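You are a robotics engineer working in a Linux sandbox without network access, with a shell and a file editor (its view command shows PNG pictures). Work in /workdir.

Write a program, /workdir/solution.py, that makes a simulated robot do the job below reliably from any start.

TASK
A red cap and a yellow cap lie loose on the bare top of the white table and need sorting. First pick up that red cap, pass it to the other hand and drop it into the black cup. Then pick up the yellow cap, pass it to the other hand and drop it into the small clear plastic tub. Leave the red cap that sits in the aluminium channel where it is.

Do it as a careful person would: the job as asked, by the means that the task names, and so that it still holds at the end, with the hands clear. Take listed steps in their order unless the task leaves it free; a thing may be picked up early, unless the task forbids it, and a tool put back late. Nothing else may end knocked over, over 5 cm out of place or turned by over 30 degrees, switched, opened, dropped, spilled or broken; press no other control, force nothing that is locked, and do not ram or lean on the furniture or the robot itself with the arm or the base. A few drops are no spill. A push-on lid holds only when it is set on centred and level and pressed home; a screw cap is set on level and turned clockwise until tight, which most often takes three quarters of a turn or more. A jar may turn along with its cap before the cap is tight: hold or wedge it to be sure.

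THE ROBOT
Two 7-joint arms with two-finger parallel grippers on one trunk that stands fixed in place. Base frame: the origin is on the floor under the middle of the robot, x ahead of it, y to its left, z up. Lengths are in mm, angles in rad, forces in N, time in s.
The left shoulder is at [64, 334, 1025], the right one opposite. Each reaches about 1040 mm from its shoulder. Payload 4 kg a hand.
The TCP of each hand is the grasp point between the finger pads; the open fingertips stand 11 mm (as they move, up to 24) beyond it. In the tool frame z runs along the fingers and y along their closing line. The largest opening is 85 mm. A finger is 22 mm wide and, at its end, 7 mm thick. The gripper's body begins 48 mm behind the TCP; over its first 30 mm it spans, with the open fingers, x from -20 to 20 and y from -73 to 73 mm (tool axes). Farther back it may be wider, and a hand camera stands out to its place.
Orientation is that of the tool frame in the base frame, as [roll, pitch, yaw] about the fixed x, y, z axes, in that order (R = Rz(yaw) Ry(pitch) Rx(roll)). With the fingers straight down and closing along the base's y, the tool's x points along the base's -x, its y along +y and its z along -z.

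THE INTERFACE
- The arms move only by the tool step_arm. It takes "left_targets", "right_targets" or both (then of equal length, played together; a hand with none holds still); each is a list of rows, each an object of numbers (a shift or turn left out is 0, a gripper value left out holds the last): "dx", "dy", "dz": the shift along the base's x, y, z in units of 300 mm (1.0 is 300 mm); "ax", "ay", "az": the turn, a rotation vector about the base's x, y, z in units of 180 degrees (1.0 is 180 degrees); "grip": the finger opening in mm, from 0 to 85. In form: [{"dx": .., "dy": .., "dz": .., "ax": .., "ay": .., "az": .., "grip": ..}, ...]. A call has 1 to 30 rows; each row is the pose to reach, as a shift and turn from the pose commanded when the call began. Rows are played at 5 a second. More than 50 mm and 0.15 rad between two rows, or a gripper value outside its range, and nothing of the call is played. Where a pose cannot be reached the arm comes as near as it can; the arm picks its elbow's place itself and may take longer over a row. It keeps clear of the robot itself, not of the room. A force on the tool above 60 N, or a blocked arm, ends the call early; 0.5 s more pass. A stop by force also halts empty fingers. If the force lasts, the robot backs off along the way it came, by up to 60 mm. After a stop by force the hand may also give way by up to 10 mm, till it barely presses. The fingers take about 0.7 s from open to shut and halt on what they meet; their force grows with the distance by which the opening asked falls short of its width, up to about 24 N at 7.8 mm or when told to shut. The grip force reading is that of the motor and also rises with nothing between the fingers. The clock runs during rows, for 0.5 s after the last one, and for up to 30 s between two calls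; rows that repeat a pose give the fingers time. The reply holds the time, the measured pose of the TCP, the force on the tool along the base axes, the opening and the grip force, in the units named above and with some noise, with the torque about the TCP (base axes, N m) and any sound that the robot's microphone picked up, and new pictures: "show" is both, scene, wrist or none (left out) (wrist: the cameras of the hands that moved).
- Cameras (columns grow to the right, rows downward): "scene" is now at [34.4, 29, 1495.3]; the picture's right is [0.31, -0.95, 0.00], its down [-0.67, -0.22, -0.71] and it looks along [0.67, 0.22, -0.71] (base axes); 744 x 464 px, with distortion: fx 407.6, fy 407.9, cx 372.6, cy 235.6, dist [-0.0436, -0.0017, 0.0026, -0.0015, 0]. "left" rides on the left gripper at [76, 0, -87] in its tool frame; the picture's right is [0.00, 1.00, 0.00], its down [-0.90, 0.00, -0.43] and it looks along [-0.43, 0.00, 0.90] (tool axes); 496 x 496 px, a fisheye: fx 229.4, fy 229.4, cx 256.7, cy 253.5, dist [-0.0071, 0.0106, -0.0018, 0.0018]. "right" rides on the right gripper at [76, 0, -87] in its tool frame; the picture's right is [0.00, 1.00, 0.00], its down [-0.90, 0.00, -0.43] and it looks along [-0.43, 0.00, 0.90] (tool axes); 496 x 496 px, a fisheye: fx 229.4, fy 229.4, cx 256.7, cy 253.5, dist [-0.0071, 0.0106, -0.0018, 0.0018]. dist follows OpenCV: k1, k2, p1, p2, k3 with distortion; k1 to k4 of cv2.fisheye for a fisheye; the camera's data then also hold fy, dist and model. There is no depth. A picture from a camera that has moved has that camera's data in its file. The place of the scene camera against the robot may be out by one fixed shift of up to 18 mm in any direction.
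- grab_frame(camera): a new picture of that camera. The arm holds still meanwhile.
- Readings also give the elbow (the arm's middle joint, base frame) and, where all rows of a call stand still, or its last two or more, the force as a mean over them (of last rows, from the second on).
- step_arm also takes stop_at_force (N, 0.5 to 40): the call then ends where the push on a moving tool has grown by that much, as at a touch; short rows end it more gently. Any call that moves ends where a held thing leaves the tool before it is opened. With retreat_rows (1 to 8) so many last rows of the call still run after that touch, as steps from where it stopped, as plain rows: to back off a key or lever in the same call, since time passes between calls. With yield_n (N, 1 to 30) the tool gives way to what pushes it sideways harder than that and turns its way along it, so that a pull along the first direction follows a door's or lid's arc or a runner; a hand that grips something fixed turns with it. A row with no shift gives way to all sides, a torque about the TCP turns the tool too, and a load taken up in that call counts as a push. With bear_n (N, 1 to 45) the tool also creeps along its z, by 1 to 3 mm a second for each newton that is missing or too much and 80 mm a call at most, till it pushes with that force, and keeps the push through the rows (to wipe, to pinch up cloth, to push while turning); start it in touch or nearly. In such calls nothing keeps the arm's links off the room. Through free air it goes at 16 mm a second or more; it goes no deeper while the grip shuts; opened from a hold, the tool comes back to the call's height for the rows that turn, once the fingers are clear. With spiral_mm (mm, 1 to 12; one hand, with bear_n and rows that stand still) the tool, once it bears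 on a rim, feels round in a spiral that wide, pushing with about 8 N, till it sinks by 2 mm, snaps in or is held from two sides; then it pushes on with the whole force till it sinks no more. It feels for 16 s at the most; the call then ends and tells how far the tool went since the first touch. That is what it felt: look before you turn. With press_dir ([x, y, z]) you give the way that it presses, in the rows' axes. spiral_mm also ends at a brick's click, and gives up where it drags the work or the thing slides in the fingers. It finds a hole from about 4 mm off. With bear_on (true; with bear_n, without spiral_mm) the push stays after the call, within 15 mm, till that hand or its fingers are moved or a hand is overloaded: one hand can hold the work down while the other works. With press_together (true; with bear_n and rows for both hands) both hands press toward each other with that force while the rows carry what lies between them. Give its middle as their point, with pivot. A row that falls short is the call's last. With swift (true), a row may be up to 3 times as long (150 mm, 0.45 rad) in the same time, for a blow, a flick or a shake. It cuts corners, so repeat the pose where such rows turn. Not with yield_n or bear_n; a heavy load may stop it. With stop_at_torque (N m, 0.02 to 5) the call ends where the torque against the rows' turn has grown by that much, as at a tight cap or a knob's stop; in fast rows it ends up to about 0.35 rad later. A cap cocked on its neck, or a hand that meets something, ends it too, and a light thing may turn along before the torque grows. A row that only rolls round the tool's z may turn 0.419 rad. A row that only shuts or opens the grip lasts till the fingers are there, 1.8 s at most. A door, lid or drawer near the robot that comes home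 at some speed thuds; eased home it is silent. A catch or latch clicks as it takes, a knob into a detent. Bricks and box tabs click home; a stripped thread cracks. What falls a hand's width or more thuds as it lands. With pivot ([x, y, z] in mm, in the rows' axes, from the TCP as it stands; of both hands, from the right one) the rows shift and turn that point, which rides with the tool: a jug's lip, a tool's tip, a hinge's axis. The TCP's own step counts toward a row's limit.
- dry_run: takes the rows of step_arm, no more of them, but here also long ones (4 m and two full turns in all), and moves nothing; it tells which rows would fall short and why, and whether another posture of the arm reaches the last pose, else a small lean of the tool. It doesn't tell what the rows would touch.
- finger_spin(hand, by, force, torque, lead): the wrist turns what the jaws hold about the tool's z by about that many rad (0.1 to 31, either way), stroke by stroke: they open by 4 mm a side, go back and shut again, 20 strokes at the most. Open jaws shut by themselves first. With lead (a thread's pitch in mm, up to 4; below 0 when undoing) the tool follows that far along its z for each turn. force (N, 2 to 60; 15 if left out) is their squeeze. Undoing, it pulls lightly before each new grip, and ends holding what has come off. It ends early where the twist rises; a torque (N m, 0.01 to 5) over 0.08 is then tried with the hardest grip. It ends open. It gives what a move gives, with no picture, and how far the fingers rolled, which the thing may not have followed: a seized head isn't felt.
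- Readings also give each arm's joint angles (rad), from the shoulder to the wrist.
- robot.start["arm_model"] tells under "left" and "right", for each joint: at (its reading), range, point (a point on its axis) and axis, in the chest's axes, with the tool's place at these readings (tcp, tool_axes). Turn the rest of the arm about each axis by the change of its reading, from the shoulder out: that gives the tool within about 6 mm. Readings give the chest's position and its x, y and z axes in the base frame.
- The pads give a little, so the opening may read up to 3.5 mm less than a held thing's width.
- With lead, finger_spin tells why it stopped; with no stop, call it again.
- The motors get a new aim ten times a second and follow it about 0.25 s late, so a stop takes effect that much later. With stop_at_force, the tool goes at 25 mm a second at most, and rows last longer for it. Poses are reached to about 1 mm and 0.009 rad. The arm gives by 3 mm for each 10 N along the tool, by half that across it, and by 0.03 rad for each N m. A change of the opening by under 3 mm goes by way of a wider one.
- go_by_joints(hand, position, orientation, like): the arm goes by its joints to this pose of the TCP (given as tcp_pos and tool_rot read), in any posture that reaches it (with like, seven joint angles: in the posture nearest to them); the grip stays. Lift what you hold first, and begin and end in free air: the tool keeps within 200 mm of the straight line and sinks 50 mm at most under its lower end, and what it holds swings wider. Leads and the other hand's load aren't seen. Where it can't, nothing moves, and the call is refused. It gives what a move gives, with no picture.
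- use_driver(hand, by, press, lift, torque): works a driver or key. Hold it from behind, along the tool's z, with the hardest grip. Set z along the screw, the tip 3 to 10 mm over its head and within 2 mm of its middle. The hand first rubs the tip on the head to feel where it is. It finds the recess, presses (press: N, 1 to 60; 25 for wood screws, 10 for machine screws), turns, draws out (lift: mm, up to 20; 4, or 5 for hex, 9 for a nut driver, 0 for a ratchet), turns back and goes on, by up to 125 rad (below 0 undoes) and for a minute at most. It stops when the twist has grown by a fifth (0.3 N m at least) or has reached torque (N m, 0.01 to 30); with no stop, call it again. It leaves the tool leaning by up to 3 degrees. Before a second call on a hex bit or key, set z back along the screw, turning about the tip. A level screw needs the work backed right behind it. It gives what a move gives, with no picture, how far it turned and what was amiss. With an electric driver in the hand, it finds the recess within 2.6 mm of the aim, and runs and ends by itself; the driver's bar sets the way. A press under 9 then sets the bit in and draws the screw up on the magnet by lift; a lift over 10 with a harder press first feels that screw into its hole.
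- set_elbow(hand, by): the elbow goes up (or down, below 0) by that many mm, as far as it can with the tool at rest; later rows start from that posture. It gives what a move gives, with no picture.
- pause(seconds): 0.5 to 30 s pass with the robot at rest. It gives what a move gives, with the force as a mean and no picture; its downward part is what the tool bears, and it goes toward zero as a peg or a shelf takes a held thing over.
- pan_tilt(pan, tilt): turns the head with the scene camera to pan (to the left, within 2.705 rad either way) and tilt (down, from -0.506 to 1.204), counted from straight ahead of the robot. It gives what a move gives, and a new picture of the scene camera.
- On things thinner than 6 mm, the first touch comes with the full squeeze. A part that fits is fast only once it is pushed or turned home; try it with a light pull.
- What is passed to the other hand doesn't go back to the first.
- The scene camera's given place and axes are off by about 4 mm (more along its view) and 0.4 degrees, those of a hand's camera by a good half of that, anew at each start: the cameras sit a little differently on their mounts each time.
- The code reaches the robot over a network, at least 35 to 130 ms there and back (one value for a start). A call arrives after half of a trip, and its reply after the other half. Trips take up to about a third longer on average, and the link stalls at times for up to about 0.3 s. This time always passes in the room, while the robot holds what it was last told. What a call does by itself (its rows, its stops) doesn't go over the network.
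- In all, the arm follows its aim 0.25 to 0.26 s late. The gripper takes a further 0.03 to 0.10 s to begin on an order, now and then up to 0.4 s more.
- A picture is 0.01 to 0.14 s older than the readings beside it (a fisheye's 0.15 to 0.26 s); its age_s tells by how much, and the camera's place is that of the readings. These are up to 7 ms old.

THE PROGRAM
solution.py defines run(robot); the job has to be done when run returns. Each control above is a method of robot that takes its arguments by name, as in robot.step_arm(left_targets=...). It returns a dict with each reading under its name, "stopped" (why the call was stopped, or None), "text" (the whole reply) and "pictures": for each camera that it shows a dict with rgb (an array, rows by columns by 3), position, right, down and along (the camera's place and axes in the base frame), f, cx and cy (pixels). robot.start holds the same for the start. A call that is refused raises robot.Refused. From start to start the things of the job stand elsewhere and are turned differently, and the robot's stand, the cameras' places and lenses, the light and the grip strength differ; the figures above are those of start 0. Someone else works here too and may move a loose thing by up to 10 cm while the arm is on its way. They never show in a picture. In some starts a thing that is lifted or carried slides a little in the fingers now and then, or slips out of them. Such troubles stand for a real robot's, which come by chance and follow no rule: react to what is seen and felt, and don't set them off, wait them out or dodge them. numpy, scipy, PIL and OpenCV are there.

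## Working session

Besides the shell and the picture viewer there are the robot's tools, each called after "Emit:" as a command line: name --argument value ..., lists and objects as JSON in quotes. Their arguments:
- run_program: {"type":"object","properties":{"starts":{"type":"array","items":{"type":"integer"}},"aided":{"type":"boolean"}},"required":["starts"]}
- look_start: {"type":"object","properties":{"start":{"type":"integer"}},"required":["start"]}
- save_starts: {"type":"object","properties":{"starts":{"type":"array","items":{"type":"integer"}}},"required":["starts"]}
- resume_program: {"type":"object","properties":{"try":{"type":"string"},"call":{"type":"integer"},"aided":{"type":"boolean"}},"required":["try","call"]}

Start 0 reads:
clock: 0.0
left_tcp_pos: [322.9, 193.1, 1213.3]
left_tool_rot: [3.142, 0.0, 3.141]
left_contact_force: [-0.7, 0.0, -0.6]
left_moment: [0.01, -0.02, 0.03]
left_gripper_width: 85.2
left_grasp_force: 0.0
left_joint angles: [0.784, -0.03, 0.297, 1.351, 0.009, 1.819, 2.656]
left_elbow: [56.4, 340.4, 1445.5]
right_tcp_pos: [365.1, -91.3, 1186.2]
right_tool_rot: [3.142, 0.0, -3.142]
right_contact_force: [0.4, 1.0, 0.3]
right_moment: [-0.03, -0.05, 0.0]
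right_gripper_width: 85.3
right_grasp_force: 0.1
right_joint angles: [0.616, 0.188, -0.059, 1.197, 0.01, 1.754, 2.47]
right_elbow: [127.9, -288.5, 1436.7]
chest position: [0.2, 0.2, 1024.8]
chest axes: [[1.0, -0.0002, 0.0], [0.0002, 1.0, 0.0], [0.0, 0.0, 1.0]]
head pan, tilt: [0.311, 0.785]
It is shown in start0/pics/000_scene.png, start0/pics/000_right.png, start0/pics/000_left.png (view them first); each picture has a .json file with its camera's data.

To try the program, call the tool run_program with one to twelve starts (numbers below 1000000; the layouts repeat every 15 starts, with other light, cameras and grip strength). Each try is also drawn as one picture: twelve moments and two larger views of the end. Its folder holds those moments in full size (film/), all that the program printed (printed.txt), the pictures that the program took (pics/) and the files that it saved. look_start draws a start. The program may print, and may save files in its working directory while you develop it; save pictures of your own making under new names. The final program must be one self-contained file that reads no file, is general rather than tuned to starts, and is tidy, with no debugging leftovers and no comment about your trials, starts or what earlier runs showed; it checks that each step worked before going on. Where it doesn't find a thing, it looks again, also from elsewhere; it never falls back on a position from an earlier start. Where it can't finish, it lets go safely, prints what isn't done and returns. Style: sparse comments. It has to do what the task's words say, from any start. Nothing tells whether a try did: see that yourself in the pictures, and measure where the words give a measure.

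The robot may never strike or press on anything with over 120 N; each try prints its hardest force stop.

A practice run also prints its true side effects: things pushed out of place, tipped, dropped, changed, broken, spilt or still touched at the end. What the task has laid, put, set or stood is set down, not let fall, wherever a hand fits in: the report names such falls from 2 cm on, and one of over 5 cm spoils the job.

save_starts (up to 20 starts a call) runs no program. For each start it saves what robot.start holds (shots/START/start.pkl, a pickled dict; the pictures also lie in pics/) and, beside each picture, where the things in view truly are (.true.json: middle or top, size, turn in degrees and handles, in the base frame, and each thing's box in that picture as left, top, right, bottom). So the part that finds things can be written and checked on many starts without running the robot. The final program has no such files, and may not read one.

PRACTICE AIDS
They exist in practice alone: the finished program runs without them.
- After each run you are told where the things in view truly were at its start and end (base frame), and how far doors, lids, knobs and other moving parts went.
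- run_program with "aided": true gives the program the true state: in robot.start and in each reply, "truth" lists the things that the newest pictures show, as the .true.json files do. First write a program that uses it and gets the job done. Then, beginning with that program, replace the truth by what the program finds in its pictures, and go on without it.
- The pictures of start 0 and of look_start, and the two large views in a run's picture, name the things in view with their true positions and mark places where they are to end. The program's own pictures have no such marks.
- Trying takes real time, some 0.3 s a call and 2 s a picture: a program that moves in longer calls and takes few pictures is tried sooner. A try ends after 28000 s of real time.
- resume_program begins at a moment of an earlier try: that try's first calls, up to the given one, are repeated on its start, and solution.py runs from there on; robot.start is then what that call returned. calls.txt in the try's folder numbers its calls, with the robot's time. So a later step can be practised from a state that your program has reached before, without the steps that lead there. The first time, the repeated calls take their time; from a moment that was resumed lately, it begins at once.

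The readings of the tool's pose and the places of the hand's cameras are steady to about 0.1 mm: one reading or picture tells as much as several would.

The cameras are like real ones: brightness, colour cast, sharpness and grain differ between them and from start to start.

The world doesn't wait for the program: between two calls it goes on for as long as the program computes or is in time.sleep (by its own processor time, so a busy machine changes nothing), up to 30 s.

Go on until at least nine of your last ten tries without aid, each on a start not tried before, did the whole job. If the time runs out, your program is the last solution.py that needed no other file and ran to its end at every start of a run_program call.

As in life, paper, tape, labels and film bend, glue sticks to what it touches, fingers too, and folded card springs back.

```bash
cd /workdir; ls -laR . | head -50; cat start0/pics/*.json; nproc; free -g
```

```text
.:
total 16
drwxr-xr-x  4 agent agent 4096 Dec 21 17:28 .
drwxr-xr-x 22 root  root  4096 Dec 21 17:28 ..
drwxr-xr-x  2 agent agent 4096 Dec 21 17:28 pics
drwxr-xr-x  3 agent agent 4096 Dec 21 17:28 start0

./pics:
total 8
drwxr-xr-x 2 agent agent 4096 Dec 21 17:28 .
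drwxr-xr-x 4 agent agent 4096 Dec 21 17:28 ..

./start0:
total 12
drwxr-xr-x 3 agent agent 4096 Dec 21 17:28 .
drwxr-xr-x 4 agent agent 4096 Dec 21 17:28 ..
drwxr-xr-x 2 agent agent 4096 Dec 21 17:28 pics

./start0/pics:
total 1024
drwxr-xr-x 2 agent agent   4096 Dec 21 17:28 .
drwxr-xr-x 3 agent agent   4096 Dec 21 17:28 ..
-rw-r--r-- 1 agent agent    268 Jan  1  1970 000_left.json
-rw-r--r-- 1 agent agent 288471 Jan  1  1970 000_left.png
-rw-r--r-- 1 agent agent    271 Jan  1  1970 000_right.json
-rw-r--r-- 1 agent agent 286954 Jan  1  1970 000_right.png
-rw-r--r-- 1 agent agent    272 Jan  1  1970 000_scene.json
-rw-r--r-- 1 agent agent 446140 Jan  1  1970 000_scene.png
{"position": [248.0, 193.7, 1299.7], "right": [-0.0011, 1.0, -0.0007], "down": [0.9029, 0.0013, 0.43], "along": [0.43, -0.0001, -0.9029], "f": 229.4, "cx": 256.7, "cy": 253.5, "fy": 229.4, "dist": [-0.0071, 0.0106, -0.0018, 0.0018], "model": "fisheye", "age_s": 0.196}{"position": [289.0, -91.8, 1272.1], "right": [-0.0009, 1.0, -0.0001], "down": [0.9028, 0.0008, 0.4303], "along": [0.4303, 0.0003, -0.9028], "f": 229.4, "cx": 256.7, "cy": 253.5, "fy": 229.4, "dist": [-0.0071, 0.0106, -0.0018, 0.0018], "model": "fisheye", "age_s": 0.224}{"position": [34.4, 29.0, 1495.3], "right": [0.306, -0.952, 0.0], "down": [-0.6729, -0.2163, -0.7074], "along": [0.6734, 0.2165, -0.7068], "f": 407.6, "cx": 372.6, "cy": 235.6, "fy": 407.9, "dist": [-0.0436, -0.0017, 0.0026, -0.0015, 0], "model": "radial", "age_s": 0.023}2
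               total        used        free      shared  buff/cache   available
Mem:               3           0           3           0           0           3
Swap:              0           0           0
```

View /workdir/start0/pics/000_scene.png

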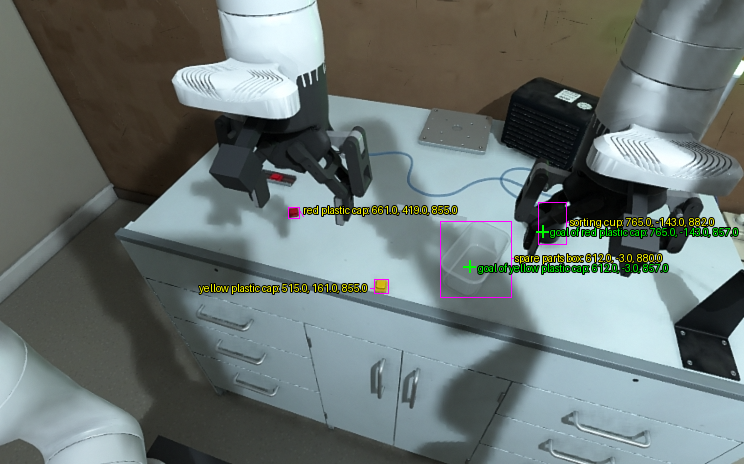

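View /workdir/start0/pics/000_right.png

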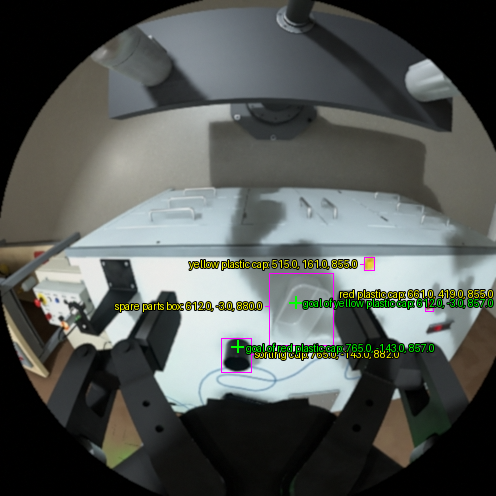

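View /workdir/start0/pics/000_left.png

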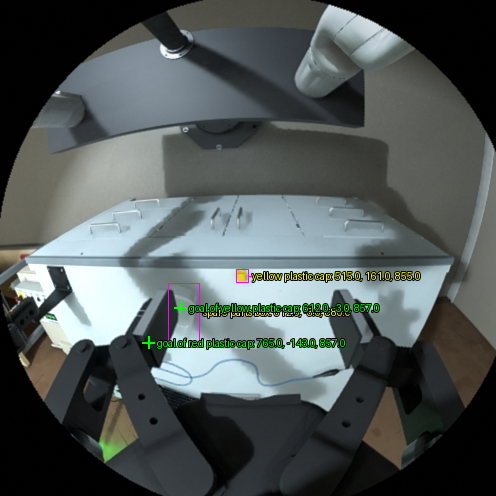

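Emit:
save_starts --starts '[0,1,2,3,4,5,6,7,8,9,10,11,12,13,14]'

```text
shots/0: start.pkl, pics/000_scene.true.json, pics/000_right.true.json, pics/000_left.true.json
shots/1: start.pkl, pics/000_scene.true.json, pics/000_right.true.json, pics/000_left.true.json
shots/2: start.pkl, pics/000_scene.true.json, pics/000_right.true.json, pics/000_left.true.json
shots/3: start.pkl, pics/000_scene.true.json, pics/000_right.true.json, pics/000_left.true.json
shots/4: start.pkl, pics/000_scene.true.json, pics/000_right.true.json, pics/000_left.true.json
shots/5: start.pkl, pics/000_scene.true.json, pics/000_right.true.json, pics/000_left.true.json
shots/6: start.pkl, pics/000_scene.true.json, pics/000_right.true.json, pics/000_left.true.json
shots/7: start.pkl, pics/000_scene.true.json, pics/000_right.true.json, pics/000_left.true.json
shots/8: start.pkl, pics/000_scene.true.json, pics/000_right.true.json, pics/000_left.true.json
shots/9: start.pkl, pics/000_scene.true.json, pics/000_right.true.json, pics/000_left.true.json
shots/10: start.pkl, pics/000_scene.true.json, pics/000_right.true.json, pics/000_left.true.json
shots/11: start.pkl, pics/000_scene.true.json, pics/000_right.true.json, pics/000_left.true.json
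shots/12: start.pkl, pics/000_scene.true.json, pics/000_right.true.json, pics/000_left.true.json
shots/13: start.pkl, pics/000_scene.true.json, pics/000_right.true.json, pics/000_left.true.json
shots/14: start.pkl, pics/000_scene.true.json, pics/000_right.true.json, pics/000_left.true.json
```

```bash
cd /workdir; ls -R shots/0; cat shots/0/pics/*.true.json; python3 -c "
import pickle
d=pickle.load(open('shots/0/start.pkl','rb'))
for k,v in d.items():
    if k=='pictures':
        for c,p in v.items(): print(c,{a:(b if a!='rgb' else b.shape) for a,b in p.items()})
    else: print(k,repr(v))
"; python3 -c "import cv2,scipy,numpy,sys;print(cv2.__version__,scipy.__version__,numpy.__version__,sys.version)"; pip list 2>/dev/null
```

```text
shots/0:
pics
start.pkl

shots/0/pics:
000_left.json
000_left.png
000_left.true.json
000_right.json
000_right.png
000_right.true.json
000_scene.json
000_scene.png
000_scene.true.json
{"time_s": 0.0, "things": [{"name": "red plastic cap", "centre": [661.0, 419.0, 855.0], "size": [30.0, 24.0, 10.0], "yaw": -152.0, "tilt": 0, "foot_top_z": [850.0, 859.0]}, {"name": "sorting cup", "centre": [765.0, -143.0, 882.0], "size": [70.0, 68.0, 64.0], "yaw": -29.0, "tilt": 0, "foot_top_z": [850.0, 914.0]}, {"name": "yellow plastic cap", "centre": [515.0, 161.0, 855.0], "size": [30.0, 24.0, 10.0], "yaw": -170.0, "tilt": 0, "foot_top_z": [850.0, 859.0], "box": [236, 269, 248, 282]}, {"name": "spare parts box", "centre": [612.0, -3.0, 880.0], "size": [162.0, 90.0, 61.0], "yaw": -19.0, "tilt": 0, "foot_top_z": [850.0, 911.0], "box": [168, 283, 199, 347]}]}{"time_s": 0.0, "things": [{"name": "red plastic cap", "centre": [661.0, 419.0, 855.0], "size": [30.0, 24.0, 10.0], "yaw": -152.0, "tilt": 0, "foot_top_z": [850.0, 859.0], "box": [425, 300, 433, 311]}, {"name":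 "sorting cup", "centre": [765.0, -143.0, 882.0], "size": [70.0, 68.0, 64.0], "yaw": -29.0, "tilt": 0, "foot_top_z": [850.0, 914.0], "box": [221, 338, 251, 372]}, {"name": "yellow plastic cap", "centre": [515.0, 161.0, 855.0], "size": [30.0, 24.0, 10.0], "yaw": -170.0, "tilt": 0, "foot_top_z": [850.0, 859.0], "box": [364, 257, 374, 270]}, {"name": "spare parts box", "centre": [612.0, -3.0, 880.0], "size": [162.0, 90.0, 61.0], "yaw": -19.0, "tilt": 0, "foot_top_z": [850.0, 911.0], "box": [269, 273, 333, 345]}]}{"time_s": 0.0, "things": [{"name": "red plastic cap", "centre": [661.0, 419.0, 855.0], "size": [30.0, 24.0, 10.0], "yaw": -152.0, "tilt": 0, "foot_top_z": [850.0, 859.0], "box": [288, 207, 299, 218]}, {"name": "sorting cup", "centre": [765.0, -143.0, 882.0], "size": [70.0, 68.0, 64.0], "yaw": -29.0, "tilt": 0, "foot_top_z": [850.0, 914.0], "box": [538, 202, 566, 244]}, {"name": "yellow plastic cap", "centre": [515.0, 161.0, 855.0], "size": [30.0, 24.0, 10.0], "yaw": -170.0, "tilt": 0, "foot_top_z": [850.0, 859.0], "box": [374, 279, 388, 293]}, {"name": "spare parts box", "centre": [612.0, -3.0, 880.0], "size": [162.0, 90.0, 61.0], "yaw": -19.0, "tilt": 0, "foot_top_z": [850.0, 911.0], "box": [440, 221, 511, 297]}]}stopped None
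text 'clock: 0.0\nleft_tcp_pos: [322.9, 193.1, 1213.3]\nleft_tool_rot: [3.142, 0.0, 3.141]\nleft_contact_force: [-0.7, 0.0, -0.6]\nleft_moment: [0.01, -0.02, 0.03]\nleft_gripper_width: 85.2\nleft_grasp_force: 0.0\nleft_joint angles: [0.784, -0.03, 0.297, 1.351, 0.009, 1.819, 2.656]\nleft_elbow: [56.4, 340.4, 1445.5]\nright_tcp_pos: [365.1, -91.3, 1186.2]\nright_tool_rot: [3.142, 0.0, -3.142]\nright_contact_force: [0.4, 1.0, 0.3]\nright_moment: [-0.03, -0.05, 0.0]\nright_gripper_width: 85.3\nright_grasp_force: 0.1\nright_joint angles: [0.616, 0.188, -0.059, 1.197, 0.01, 1.754, 2.47]\nright_elbow: [127.9, -288.5, 1436.7]\nchest position: [0.2, 0.2, 1024.8]\nchest axes: [[1.0, -0.0002, 0.0], [0.0002, 1.0, 0.0], [0.0, 0.0, 1.0]]\nhead pan, tilt: [0.311, 0.785]'
clock 0.0
left_tcp_pos [322.9, 193.1, 1213.3]
left_tool_rot [3.142, 0.0, 3.141]
left_contact_force [-0.7, 0.0, -0.6]
left_moment [0.01, -0.02, 0.03]
left_gripper_width 85.2
left_grasp_force 0.0
left_joint angles [0.784, -0.03, 0.297, 1.351, 0.009, 1.819, 2.656]
left_elbow [56.4, 340.4, 1445.5]
right_tcp_pos [365.1, -91.3, 1186.2]
right_tool_rot [3.142, 0.0, -3.142]
right_contact_force [0.4, 1.0, 0.3]
right_moment [-0.03, -0.05, 0.0]
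right_gripper_width 85.3
right_grasp_force 0.1
right_joint angles [0.616, 0.188, -0.059, 1.197, 0.01, 1.754, 2.47]
right_elbow [127.9, -288.5, 1436.7]
chest position [0.2, 0.2, 1024.8]
chest axes [[1.0, -0.0002, 0.0], [0.0002, 1.0, 0.0], [0.0, 0.0, 1.0]]
head pan, tilt [0.311, 0.785]
scene {'position': array([  34.4,   29. , 1495.3]), 'right': array([ 0.306, -0.952,  0.   ]), 'down': array([-0.6729, -0.2163, -0.7074]), 'along': array([ 0.6734,  0.2165, -0.7068]), 'f': 407.6, 'cx': 372.6, 'cy': 235.6, 'fy': 407.9, 'dist': array([-0.0436, -0.0017,  0.0026, -0.0015,  0.    ]), 'model': 'radial', 'age_s': 0.023, 'rgb': (464, 744, 3)}
right {'position': array([ 289. ,  -91.8, 1272.1]), 'right': array([-9.e-04,  1.e+00, -1.e-04]), 'down': array([9.028e-01, 8.000e-04, 4.303e-01]), 'along': array([ 4.303e-01,  3.000e-04, -9.028e-01]), 'f': 229.4, 'cx': 256.7, 'cy': 253.5, 'fy': 229.4, 'dist': array([-0.0071,  0.0106, -0.0018,  0.0018]), 'model': 'fisheye', 'age_s': 0.224, 'rgb': (496, 496, 3)}
left {'position': array([ 248. ,  193.7, 1299.7]), 'right': array([-1.1e-03,  1.0e+00, -7.0e-04]), 'down': array([0.9029, 0.0013, 0.43  ]), 'along': array([ 4.300e-01, -1.000e-04, -9.029e-01]), 'f': 229.4, 'cx': 256.7, 'cy': 253.5, 'fy': 229.4, 'dist': array([-0.0071,  0.0106, -0.0018,  0.0018]), 'model': 'fisheye', 'age_s': 0.196, 'rgb': (496, 496, 3)}
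arm_model {'left': {'at': [0.78435, -0.02967, 0.29636, 1.35071, 0.0089, 1.81933, 2.65587], 'range': [[-3.05433, 3.05433], [-2.19911, 2.19911], [-3.05433, 3.05433], [0.03491, 2.53073], [-3.05433, 3.05433], [-2.04204, 2.04204], [-3.05433, 3.05433]], 'point': [[60.0, 330.0, -128.4], [63.8, 333.8, 0.0], [63.9, 342.7, 210.3], [56.5, 341.5, 420.6], [232.1, 241.5, 471.9], [322.8, 193.4, 498.0], [322.7, 193.3, 330.5]], 'axis': [[0.0, 0.0, -1.0], [0.7063, 0.7079, 0.0], [-0.021, 0.021, 0.9996], [0.469, 0.8832, -0.0087], [0.8571, -0.4527, 0.2459], [0.467, 0.8842, 0.0], [0.0, 0.0, -1.0]], 'slides': [False, False, False, False, False, False, False], 'tcp': [322.7, 193.3, 188.5], 'tool_axes': [[-1.0, 0.0003, 0.0], [0.0003, 1.0, 0.0], [0.0, 0.0, -1.0]]}, 'right': {'at': [0.61558, 0.18902, -0.05952, 1.19817, 0.01117, 1.75458, 2.46912], 'range': [[-3.05433, 3.05433], [-2.19911, 2.19911], [-3.05433, 3.05433], [0.03491, 2.53073], [-3.05433, 3.05433], [-2.04204, 2.04204], [-3.05433, 3.05433]], 'point': [[60.0, -330.0, -128.4], [63.1, -334.4, 0.0], [99.1, -316.8, 206.6], [127.3, -289.0, 413.3], [283.7, -156.4, 451.5], [365.1, -91.5, 470.9], [365.0, -91.3, 303.5]], 'axis': [[0.0, 0.0, 1.0], [-0.5774, 0.8164, 0.0], [-0.1534, -0.1085, -0.9822], [-0.6241, 0.7812, 0.0112], [-0.7694, -0.612, -0.183], [-0.6226, 0.7826, 0.0001], [-0.0001, -0.0002, 1.0]], 'slides': [False, False, False, False, False, False, False], 'tcp': [365.0, -91.3, 161.4], 'tool_axes': [[-1.0, 0.0005, -0.0001], [0.0005, 1.0, 0.0002], [0.0001, 0.0002, -1.0]]}}
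4.12.0 1.16.1 2.3.5 3.13.15 (main, Aug  5 2026, 12:25:43) [GCC 15.3.0]
```

```bash
cd /workdir; cat > an.py <<'E'
import pickle,json,numpy as np,cv2
ims=[]
for s in range(15):
    d=pickle.load(open(f'shots/{s}/start.pkl','rb'))
    t={}
    for c in ['scene','left','right']:
        for x in json.load(open(f'shots/{s}/pics/000_{c}.true.json'))['things']: t[x['name']]=x
    print(s,d['left_tcp_pos'],d['left_tool_rot'],d['right_tcp_pos'],d['right_tool_rot'],d['head pan, tilt'],d['chest position'],d['pictures']['scene']['position'])
    for k,x in t.items(): print('   ',k,x['centre'],x['size'],x['yaw'],x['tilt'],x['foot_top_z'])
    ims.append(d['pictures']['scene']['rgb'][...,::-1])
ims.append(ims[0]*0)
for i in range(4):
    a=ims[i*4:i*4+4]
    cv2.imwrite(f'/tmp/m{i}.png',np.vstack([np.hstack(a[:2]),np.hstack(a[2:])]))
E
python3 an.py
```

```text
0 [322.9, 193.1, 1213.3] [3.142, 0.0, 3.141] [365.1, -91.3, 1186.2] [3.142, 0.0, -3.142] [0.311, 0.785] [0.2, 0.2, 1024.8] [  34.4   29.  1495.3]
    red plastic cap [661.0, 419.0, 855.0] [30.0, 24.0, 10.0] -152.0 0 [850.0, 859.0]
    sorting cup [765.0, -143.0, 882.0] [70.0, 68.0, 64.0] -29.0 0 [850.0, 914.0]
    yellow plastic cap [515.0, 161.0, 855.0] [30.0, 24.0, 10.0] -170.0 0 [850.0, 859.0]
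    spare parts box [612.0, -3.0, 880.0] [162.0, 90.0, 61.0] -19.0 0 [850.0, 911.0]
1 [299.1, 583.6, 1137.1] [3.141, 0.0, 3.141] [351.3, -135.6, 1200.0] [-3.141, 0.002, 3.141] [0.25, 0.991] [-0.1, 0.1, 1024.9] [  22.2   20.  1477.1]
    red plastic cap [759.0, 205.0, 855.0] [30.0, 24.0, 10.0] -2.0 0 [850.0, 859.0]
    sorting cup [873.0, -267.0, 882.0] [70.0, 68.0, 64.0] 131.0 0 [850.0, 914.0]
    yellow plastic cap [653.0, 310.0, 855.0] [30.0, 24.0, 10.0] -95.0 0 [850.0, 859.0]
    spare parts box [641.0, -92.0, 880.0] [162.0, 90.0, 61.0] -35.0 0 [850.0, 911.0]
2 [367.3, 81.0, 1201.9] [3.141, 0.0, 3.142] [324.3, -190.3, 1225.1] [-3.142, 0.0, 3.141] [0.007, 0.672] [-0.1, 0.1, 1024.7] [4.5000e+01 8.0000e-01 1.5063e+03]
    red plastic cap [613.0, 85.0, 855.0] [30.0, 24.0, 10.0] 159.0 0 [850.0, 859.0]
    sorting cup [767.0, -219.0, 882.0] [70.0, 68.0, 64.0] -147.0 0 [850.0, 914.0]
    yellow plastic cap [521.0, 80.0, 855.0] [30.0, 24.0, 10.0] -167.0 0 [850.0, 859.0]
    spare parts box [590.0, -194.0, 880.0] [162.0, 90.0, 61.0] -68.0 0 [850.0, 911.0]
3 [337.1, 166.9, 1175.8] [-3.141, 0.0, 3.142] [367.2, -81.6, 1136.6] [3.141, 0.0, 3.142] [0.194, 0.761] [-0.0, 0.1, 1024.9] [  38.5   18.5 1497.5]
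    red plastic cap [646.0, 375.0, 855.0] [30.0, 24.0, 10.0] 114.0 0 [850.0, 859.0]
    sorting cup [757.0, -281.0, 882.0] [70.0, 68.0, 64.0] 74.0 0 [850.0, 914.0]
    yellow plastic cap [661.0, 119.0, 855.0] [30.0, 24.0, 10.0] -8.0 0 [850.0, 859.0]
    spare parts box [548.0, 93.0, 880.0] [162.0, 90.0, 61.0] 101.0 0 [850.0, 911.0]
4 [411.1, 205.9, 1139.6] [-3.142, 0.0, -3.141] [363.7, -95.9, 1159.3] [-3.142, 0.0, -3.141] [0.141, 0.813] [0.0, -0.1, 1024.8] [  36.4   13.2 1492.6]
    red plastic cap [633.0, 302.0, 855.0] [30.0, 24.0, 10.0] -159.0 0 [850.0, 859.0]
    sorting cup [862.0, -202.0, 882.0] [70.0, 68.0, 64.0] -23.0 0 [850.0, 914.0]
    yellow plastic cap [752.0, 191.0, 855.0] [30.0, 24.0, 10.0] 13.0 0 [850.0, 859.0]
    spare parts box [680.0, 26.0, 880.0] [162.0, 90.0, 61.0] -141.0 0 [850.0, 911.0]
5 [343.2, 153.7, 1211.8] [3.141, 0.0, 3.141] [342.8, -155.3, 1172.5] [-3.142, 0.0, -3.142] [-0.089, 0.646] [-0.2, 0.1, 1024.8] [  45.8   -9.1 1509. ]
    red plastic cap [665.0, 297.0, 855.0] [30.0, 24.0, 10.0] 175.0 0 [850.0, 859.0]
    sorting cup [799.0, -264.0, 882.0] [70.0, 68.0, 64.0] 95.0 0 [850.0, 914.0]
    yellow plastic cap [604.0, 123.0, 855.0] [30.0, 24.0, 10.0] -69.0 0 [850.0, 859.0]
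    spare parts box [611.0, -69.0, 880.0] [162.0, 90.0, 61.0] -122.0 0 [850.0, 911.0]
6 [391.0, 242.1, 1134.5] [3.14, 0.0, 3.141] [357.8, -116.6, 1169.9] [3.141, 0.0, 3.142] [0.246, 0.742] [0.0, 0.0, 1024.8] [  38.5   23.7 1499.5]
    red plastic cap [552.0, 411.0, 855.0] [30.0, 24.0, 10.0] 34.0 0 [850.0, 859.0]
    sorting cup [762.0, -261.0, 882.0] [70.0, 68.0, 64.0] 156.0 0 [850.0, 914.0]
    yellow plastic cap [689.0, 126.0, 855.0] [30.0, 24.0, 10.0] 80.0 0 [850.0, 859.0]
    spare parts box [603.0, 128.0, 880.0] [162.0, 90.0, 61.0] 90.0 0 [850.0, 911.0]
7 [306.5, 578.8, 1204.7] [-3.142, 0.0, -3.142] [426.1, -172.9, 1105.1] [3.141, 0.0, -3.141] [-0.206, 0.759] [-0.1, -0.0, 1024.8] [  38.4  -19.8 1497.8]
    red plastic cap [707.0, 274.0, 855.0] [30.0, 24.0, 10.0] -88.0 0 [850.0, 859.0]
    sorting cup [742.0, -332.0, 882.0] [70.0, 68.0, 64.0] 15.0 0 [850.0, 914.0]
    yellow plastic cap [519.0, 157.0, 855.0] [30.0, 24.0, 10.0] -127.0 0 [850.0, 859.0]
    spare parts box [625.0, 0.0, 880.0] [162.0, 90.0, 61.0] 179.0 0 [850.0, 911.0]
8 [424.1, 177.7, 1156.7] [3.141, 0.0, -3.142] [332.7, -175.6, 1217.8] [3.142, 0.0, -3.141] [0.03, 0.635] [-0.1, 0.2, 1024.9] [  46.8    3.  1510.2]
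    red plastic cap [694.0, 79.0, 855.0] [30.0, 24.0, 10.0] -175.0 0 [850.0, 859.0]
    sorting cup [736.0, -202.0, 882.0] [70.0, 68.0, 64.0] -133.0 0 [850.0, 914.0]
    yellow plastic cap [521.0, -17.0, 855.0] [30.0, 24.0, 10.0] -134.0 0 [850.0, 859.0]
    spare parts box [583.0, 116.0, 880.0] [162.0, 90.0, 61.0] 90.0 0 [850.0, 911.0]
9 [389.2, 245.0, 1125.4] [3.142, 0.0, 3.142] [366.2, -86.2, 1176.0] [3.141, 0.0, 3.141] [0.134, 0.805] [-0.1, 0.1, 1024.9] [  36.9   12.6 1493.5]
    red plastic cap [634.0, 399.0, 855.0] [30.0, 24.0, 10.0] -29.0 0 [850.0, 859.0]
    sorting cup [816.0, -186.0, 882.0] [70.0, 68.0, 64.0] -63.0 0 [850.0, 914.0]
    yellow plastic cap [749.0, 232.0, 855.0] [30.0, 24.0, 10.0] -130.0 0 [850.0, 859.0]
    spare parts box [631.0, -122.0, 880.0] [162.0, 90.0, 61.0] 30.0 0 [850.0, 911.0]
10 [343.0, 154.3, 1202.9] [3.142, 0.0, -3.141] [418.9, -189.4, 1105.1] [3.14, 0.002, -3.141] [-0.175, 0.684] [0.1, -0.0, 1024.7] [  42.9  -17.5 1505.1]
    red plastic cap [742.0, 135.0, 855.0] [30.0, 24.0, 10.0] 168.0 0 [850.0, 859.0]
    sorting cup [763.0, -306.0, 882.0] [70.0, 68.0, 64.0] -46.0 0 [850.0, 914.0]
    yellow plastic cap [591.0, 265.0, 855.0] [30.0, 24.0, 10.0] -46.0 0 [850.0, 859.0]
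    spare parts box [553.0, -234.0, 880.0] [162.0, 90.0, 61.0] 110.0 0 [850.0, 911.0]
11 [391.7, 240.4, 1158.9] [3.142, 0.0, -3.141] [442.2, -125.9, 1105.0] [3.141, 0.0, 3.141] [0.18, 0.922] [0.0, -0.1, 1024.7] [  28.6   15.3 1483. ]
    red plastic cap [604.0, 271.0, 855.0] [30.0, 24.0, 10.0] -122.0 0 [850.0, 859.0]
    sorting cup [820.0, -198.0, 882.0] [70.0, 68.0, 64.0] -44.0 0 [850.0, 914.0]
    yellow plastic cap [720.0, 305.0, 855.0] [30.0, 24.0, 10.0] 57.0 0 [850.0, 859.0]
    spare parts box [604.0, 6.0, 880.0] [162.0, 90.0, 61.0] -112.0 0 [850.0, 911.0]
12 [406.9, 214.4, 1164.7] [-3.14, 0.002, -3.141] [438.9, -137.4, 1105.2] [-3.141, 0.0, -3.141] [0.112, 0.84] [0.0, 0.1, 1024.9] [  35.    10.2 1490.1]
    red plastic cap [581.0, 121.0, 855.0] [30.0, 24.0, 10.0] 158.0 0 [850.0, 859.0]
    sorting cup [817.0, -278.0, 882.0] [70.0, 68.0, 64.0] 137.0 0 [850.0, 914.0]
    yellow plastic cap [606.0, 238.0, 855.0] [30.0, 24.0, 10.0] 163.0 0 [850.0, 859.0]
    spare parts box [582.0, -6.0, 880.0] [162.0, 90.0, 61.0] -40.0 0 [850.0, 911.0]
13 [344.7, 150.7, 1175.1] [-3.142, 0.0, 3.141] [410.2, -207.6, 1162.4] [3.141, 0.0, -3.141] [-0.119, 0.813] [0.1, 0.1, 1024.7] [  36.6  -11.  1492.6]
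    red plastic cap [530.0, 325.0, 855.0] [30.0, 24.0, 10.0] 112.0 0 [850.0, 859.0]
    sorting cup [737.0, -253.0, 882.0] [70.0, 68.0, 64.0] -135.0 0 [850.0, 914.0]
    yellow plastic cap [496.0, 5.0, 858.0] [30.0, 24.0, 10.0] -142.0 0 [853.0, 863.0]
    spare parts box [585.0, -137.0, 880.0] [162.0, 90.0, 61.0] -4.0 0 [850.0, 911.0]
14 [346.7, 146.0, 1205.4] [3.141, 0.0, -3.141] [422.0, -182.4, 1105.1] [3.141, 0.0, -3.142] [0.066, 0.634] [0.0, -0.0, 1024.8] [  46.6    6.8 1510.2]
    red plastic cap [645.0, 261.0, 855.0] [30.0, 24.0, 10.0] 55.0 0 [850.0, 859.0]
    sorting cup [851.0, -223.0, 882.0] [70.0, 68.0, 64.0] -57.0 0 [850.0, 914.0]
    yellow plastic cap [614.0, -36.0, 855.0] [30.0, 24.0, 10.0] -114.0 0 [850.0, 859.0]
    spare parts box [671.0, -225.0, 880.0] [162.0, 90.0, 61.0] -66.0 0 [850.0, 911.0]
```

View /tmp/m0.png

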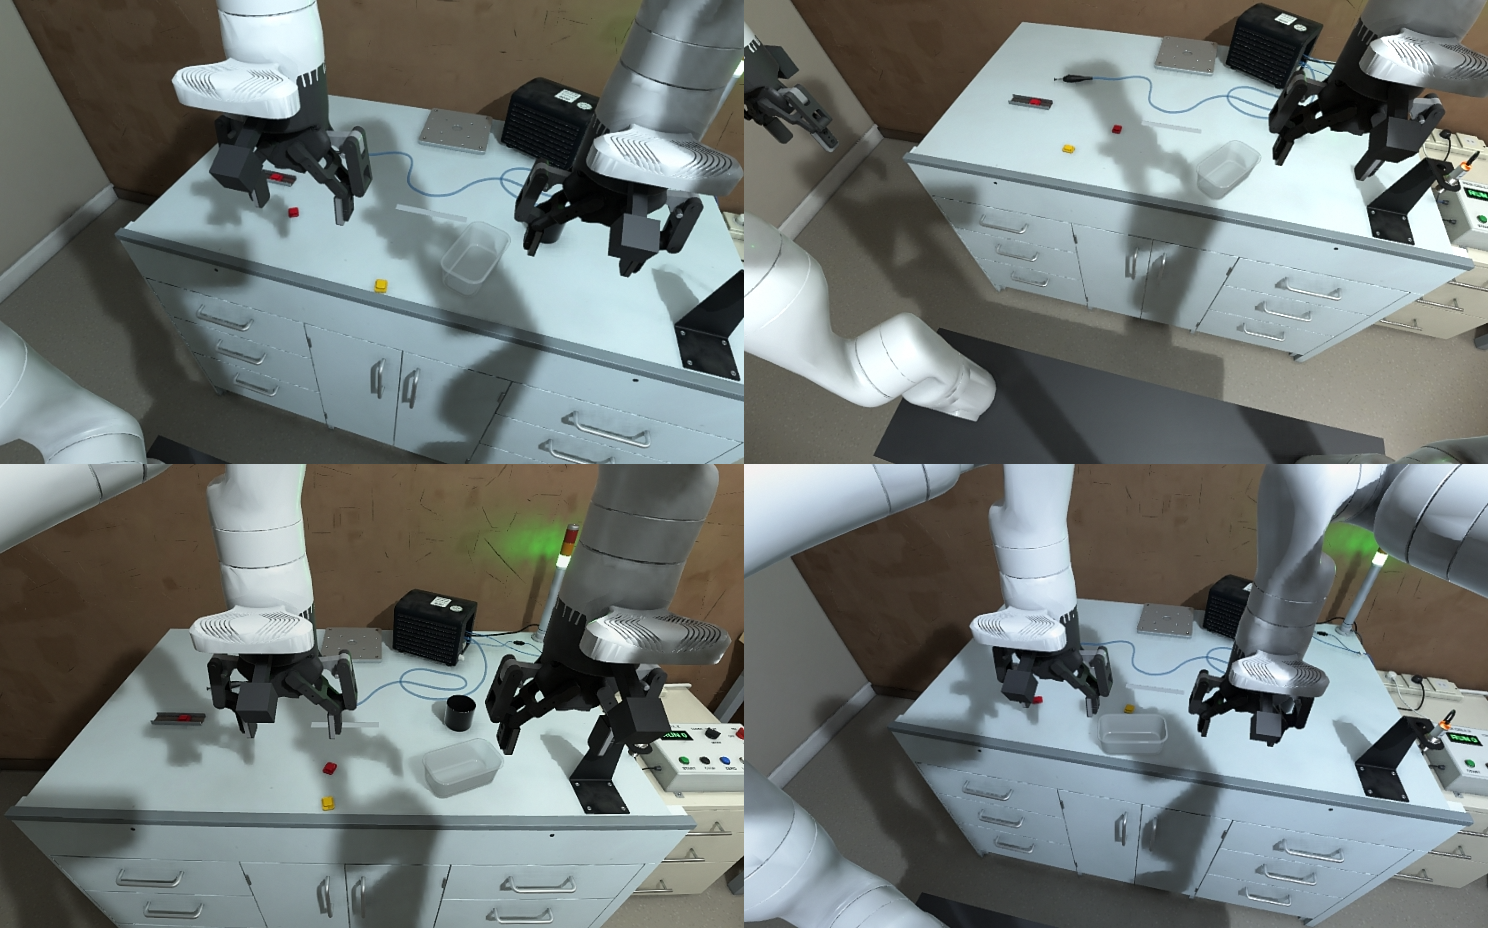

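View /tmp/m1.png

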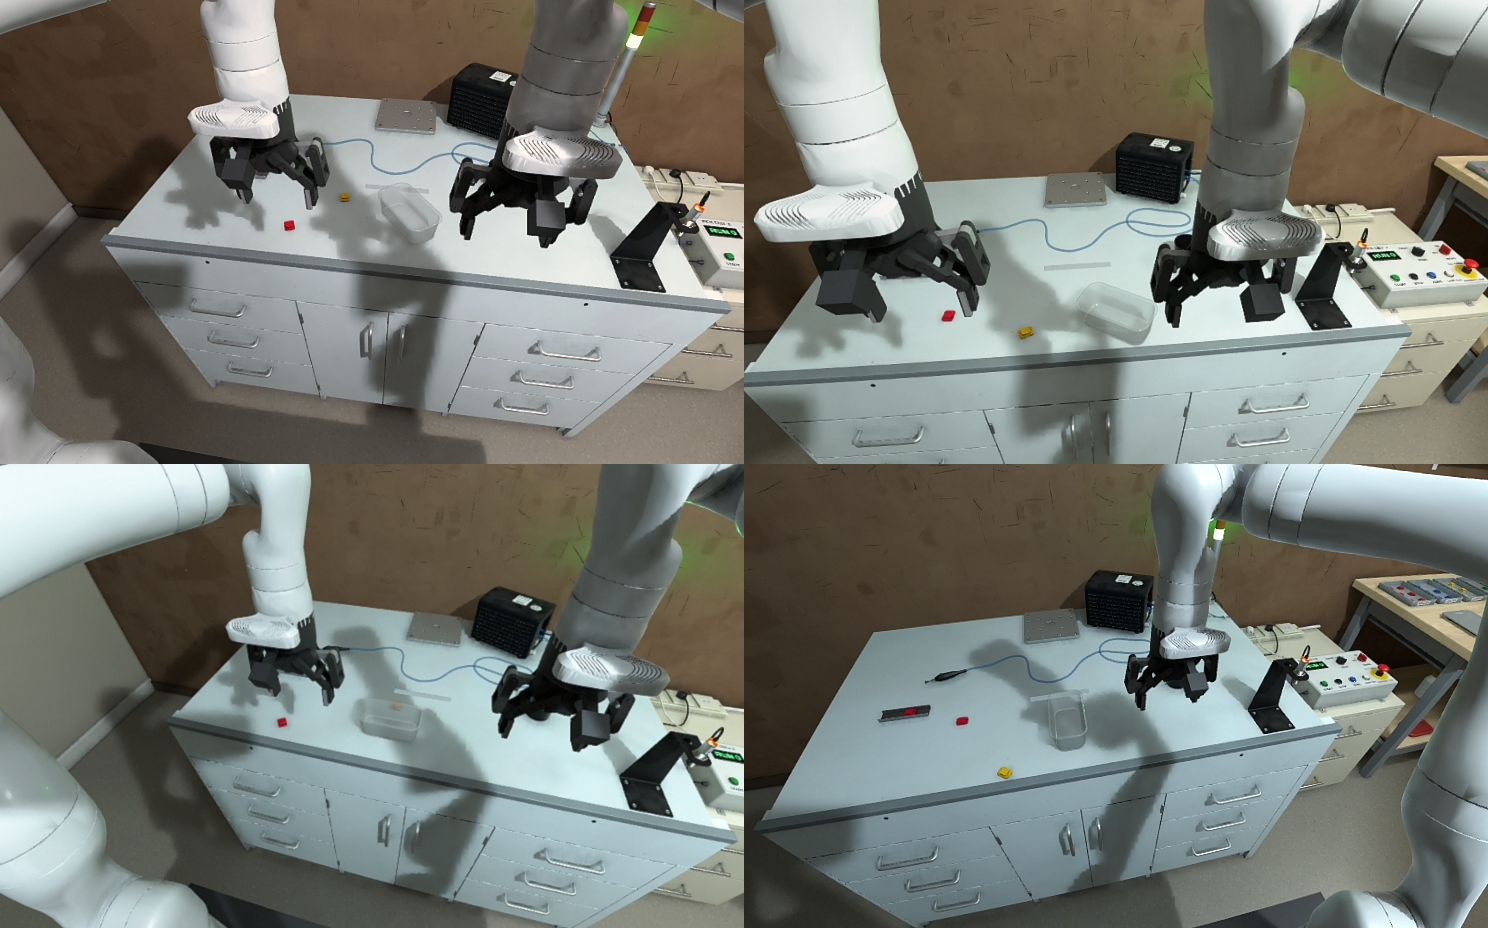

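View /tmp/m2.png

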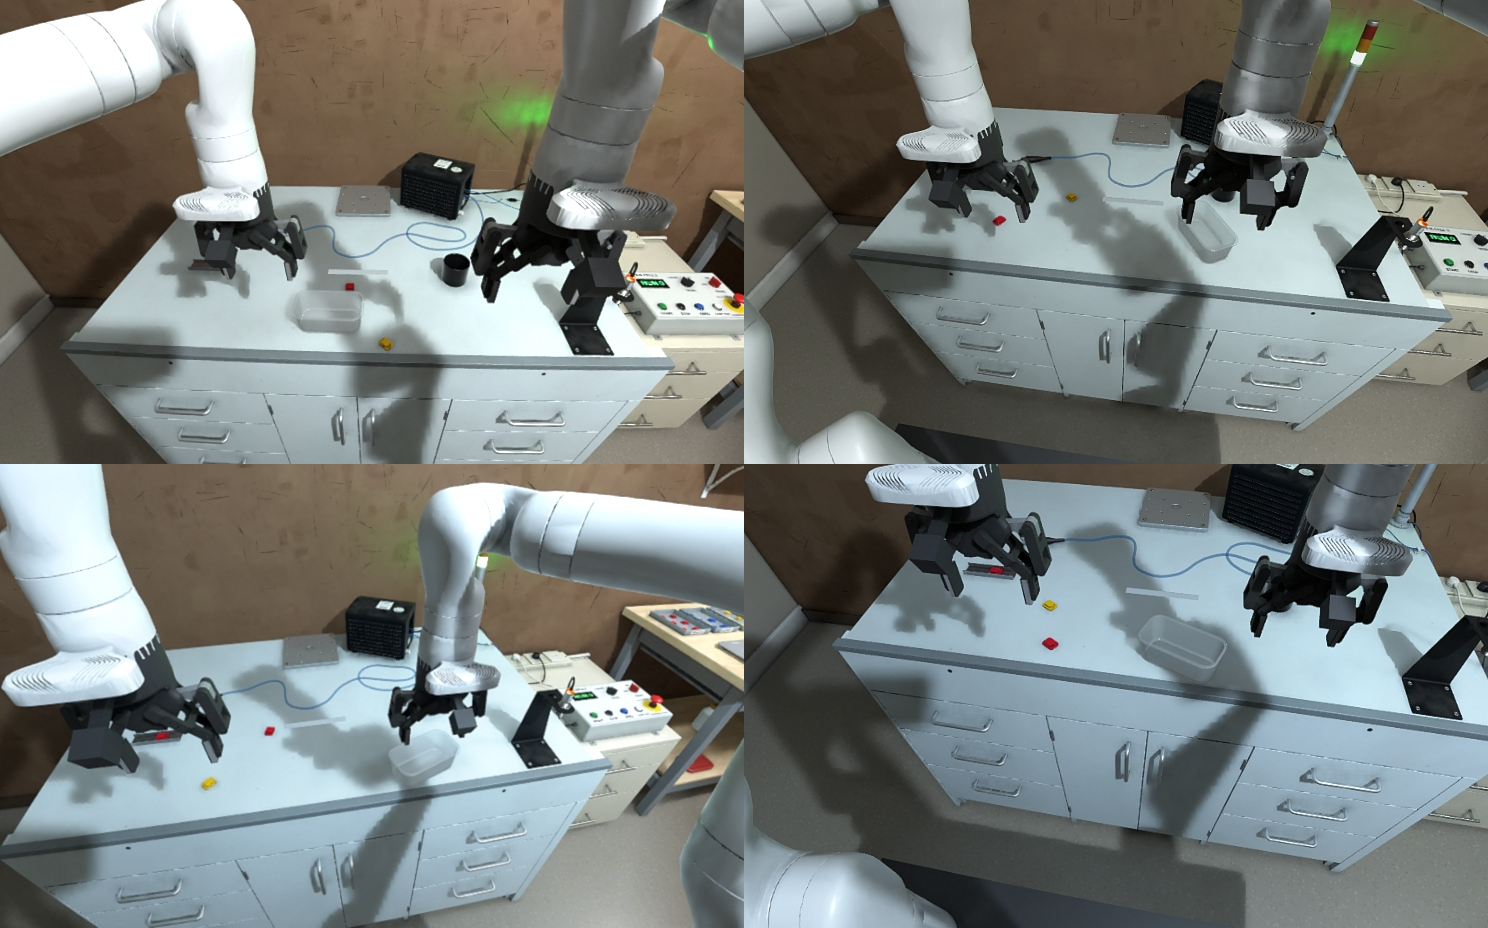

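View /tmp/m3.png

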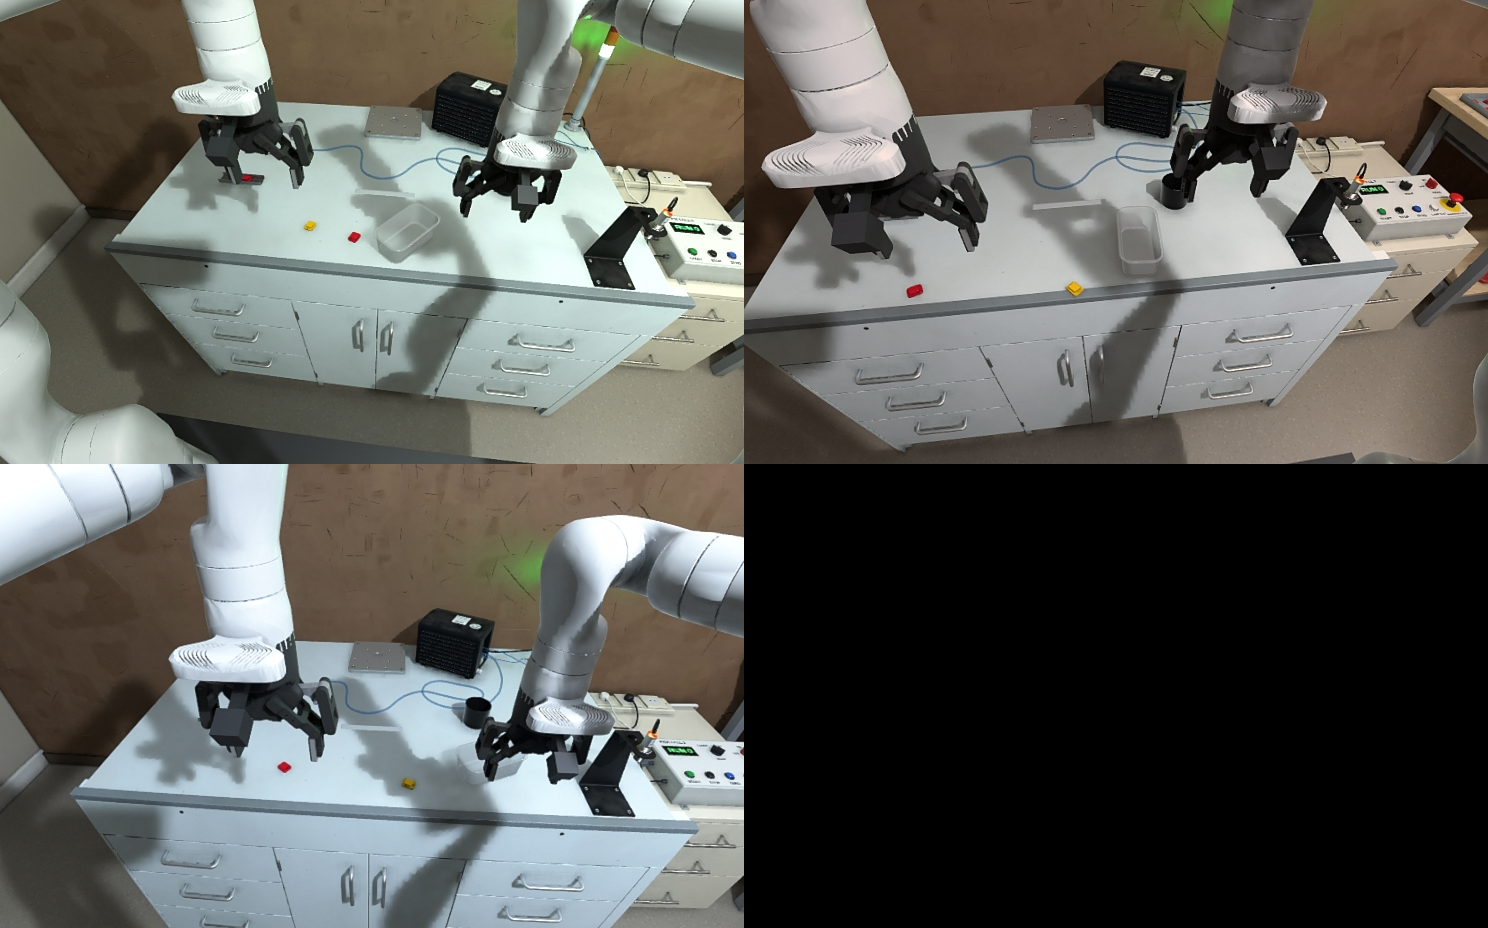

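```bash
cd /workdir; mkdir -p dev; cat > dev/base.py <<'E'
import numpy as np, cv2, pickle
from scipy.spatial.transform import Rotation as Rot
class B:
    def __init__(s,robot):
        s.r=robot; s.st=robot.start; s.truth={}; s.note(robot.start); s.log=[]
    def note(s,rep):
        if 'left_tcp_pos' in rep: s.st=rep
        for t in rep.get('truth',[]) or []:
            s.truth[t['name']]=t
        return rep
    def pose(s,h):
        return np.array(s.st[h+'_tcp_pos'],float),Rot.from_euler('xyz',s.st[h+'_tool_rot']).as_matrix()
    def move(s,goals,step=40,turn=0.13,**kw):
        d={};n=1
        for h,(p,R,g) in goals.items():
            p0,R0=s.pose(h)
            dp=np.zeros(3) if p is None else np.array(p)-p0
            w=np.zeros(3) if R is None else Rot.from_matrix(R@R0.T).as_rotvec()
            d[h]=(dp,w,g); n=max(n,int(np.ceil(np.linalg.norm(dp)/step)),int(np.ceil(np.linalg.norm(w)/turn)))
        n=min(n,30)
        a={}
        for h,(dp,w,g) in d.items():
            rows=[]
            for i in range(1,n+1):
                r=dict(zip(('dx','dy','dz','ax','ay','az'),map(float,np.r_[dp/300,w/np.pi]*i/n)))
                if g is not None: r['grip']=float(g)
                rows.append(r)
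            a[h+'_targets']=rows
        rep=s.note(s.r.step_arm(**a,**kw))
        for h in goals: print(h,rep[h+'_tcp_pos'],rep[h+'_tool_rot'],rep[h+'_contact_force'],rep[h+'_gripper_width'],rep[h+'_grasp_force'],rep[h+'_joint angles'],rep['stopped'])
        return rep
    def pic(s,c,tag=''):
        rep=s.note(s.r.grab_frame(camera=c))
        s.log.append(dict(cam=c,tag=tag,pic=rep['pictures'][c],st={k:v for k,v in s.st.items() if k not in('pictures','text')},truth=dict(s.truth)))
        return rep
    def save(s): pickle.dump(s.log,open('log.pkl','wb'))
def down(yaw,lean=0):
    return Rot.from_euler('z',yaw,degrees=True).as_matrix()@Rot.from_euler('y',-lean,degrees=True).as_matrix()@np.diag([1.,-1,-1])
E
cat > dev/e1.py <<'E'
def run(robot):
    b=B(robot)
    print(robot.start.get('truth'))
    b.move({'left':([380,430,1150],None,None),'right':([380,-430,1150],None,None)})
    b.move({'left':(None,down(-90),None),'right':(None,down(90),None)})
    b.move({'left':(None,down(0),None),'right':(None,down(0),None)})
    rep=b.note(robot.pan_tilt(pan=0.0,tilt=0.8)); print(rep['text'], rep.keys())
    rep=b.pic('scene'); print(rep['text'],rep.keys())
    t=b.truth['red plastic cap']; c=np.array(t['centre']); yaw=(t['yaw']+90+90)%180-90
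    print(robot.dry_run(left_targets=[dict(dx=2.0)]))
    b.move({'left':(c+[0,0,150],down(yaw),None)}); b.pic('left')
    b.move({'left':(c+[0,0,60],down(yaw),50)}); b.pic('left')
    b.move({'left':(c+[0,0,28],down(yaw),50)}); b.pic('left'); b.pic('scene')
    b.move({'left':(c+[0,0,5],down(yaw),50)},step=3,stop_at_force=3); b.pic('left')
    p,_=b.pose('left')
    b.move({'left':(p+[0,0,3],None,None)})
    rep=b.move({'left':(None,None,0)}); print(rep['text']); b.pic('left')
    b.move({'left':(p+[0,0,80],None,None)}); b.pic('left')
    RL=np.array([[0,0,1],[-1,0,0],[0,-1,0]],float); RL=np.array([[0,0,1.],[1,0,0],[0,-1,0]]).T
    zl=np.array([0,-1.,0]); xl=np.array([0,0,1.]); RL=np.c_[xl,np.cross(zl,xl),zl]
    zr=-zl; xr=np.array([1.,0,0]); RR=np.c_[xr,np.cross(zr,xr),zr]
    b.move({'left':([580,100,1050],RL,None),'right':([580,-150,1050],RR,50)})
    b.move({'left':([580,20,1050],RL,None),'right':([580,-80,1050],RR,50)})
    b.pic('left');b.pic('right');b.pic('scene')
    b.move({'left':([580,20,1050],RL,None),'right':([580,-40,1050],RR,50)})
    b.pic('left');b.pic('right');b.pic('scene')
    b.move({'left':([580,20,1050],RL,None),'right':([580,-8,1050],RR,50)},step=5,stop_at_force=5)
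    b.pic('left');b.pic('right');b.pic('scene')
    b.move({'right':(None,None,0)});b.pic('left');b.pic('right')
    b.move({'left':(None,None,55)})
    b.move({'left':([580,120,1050],RL,None)});b.pic('left');b.pic('right')
    print(b.truth)
    b.save()
E
cat dev/base.py dev/e1.py > solution.py
```

```text
(no output)
```

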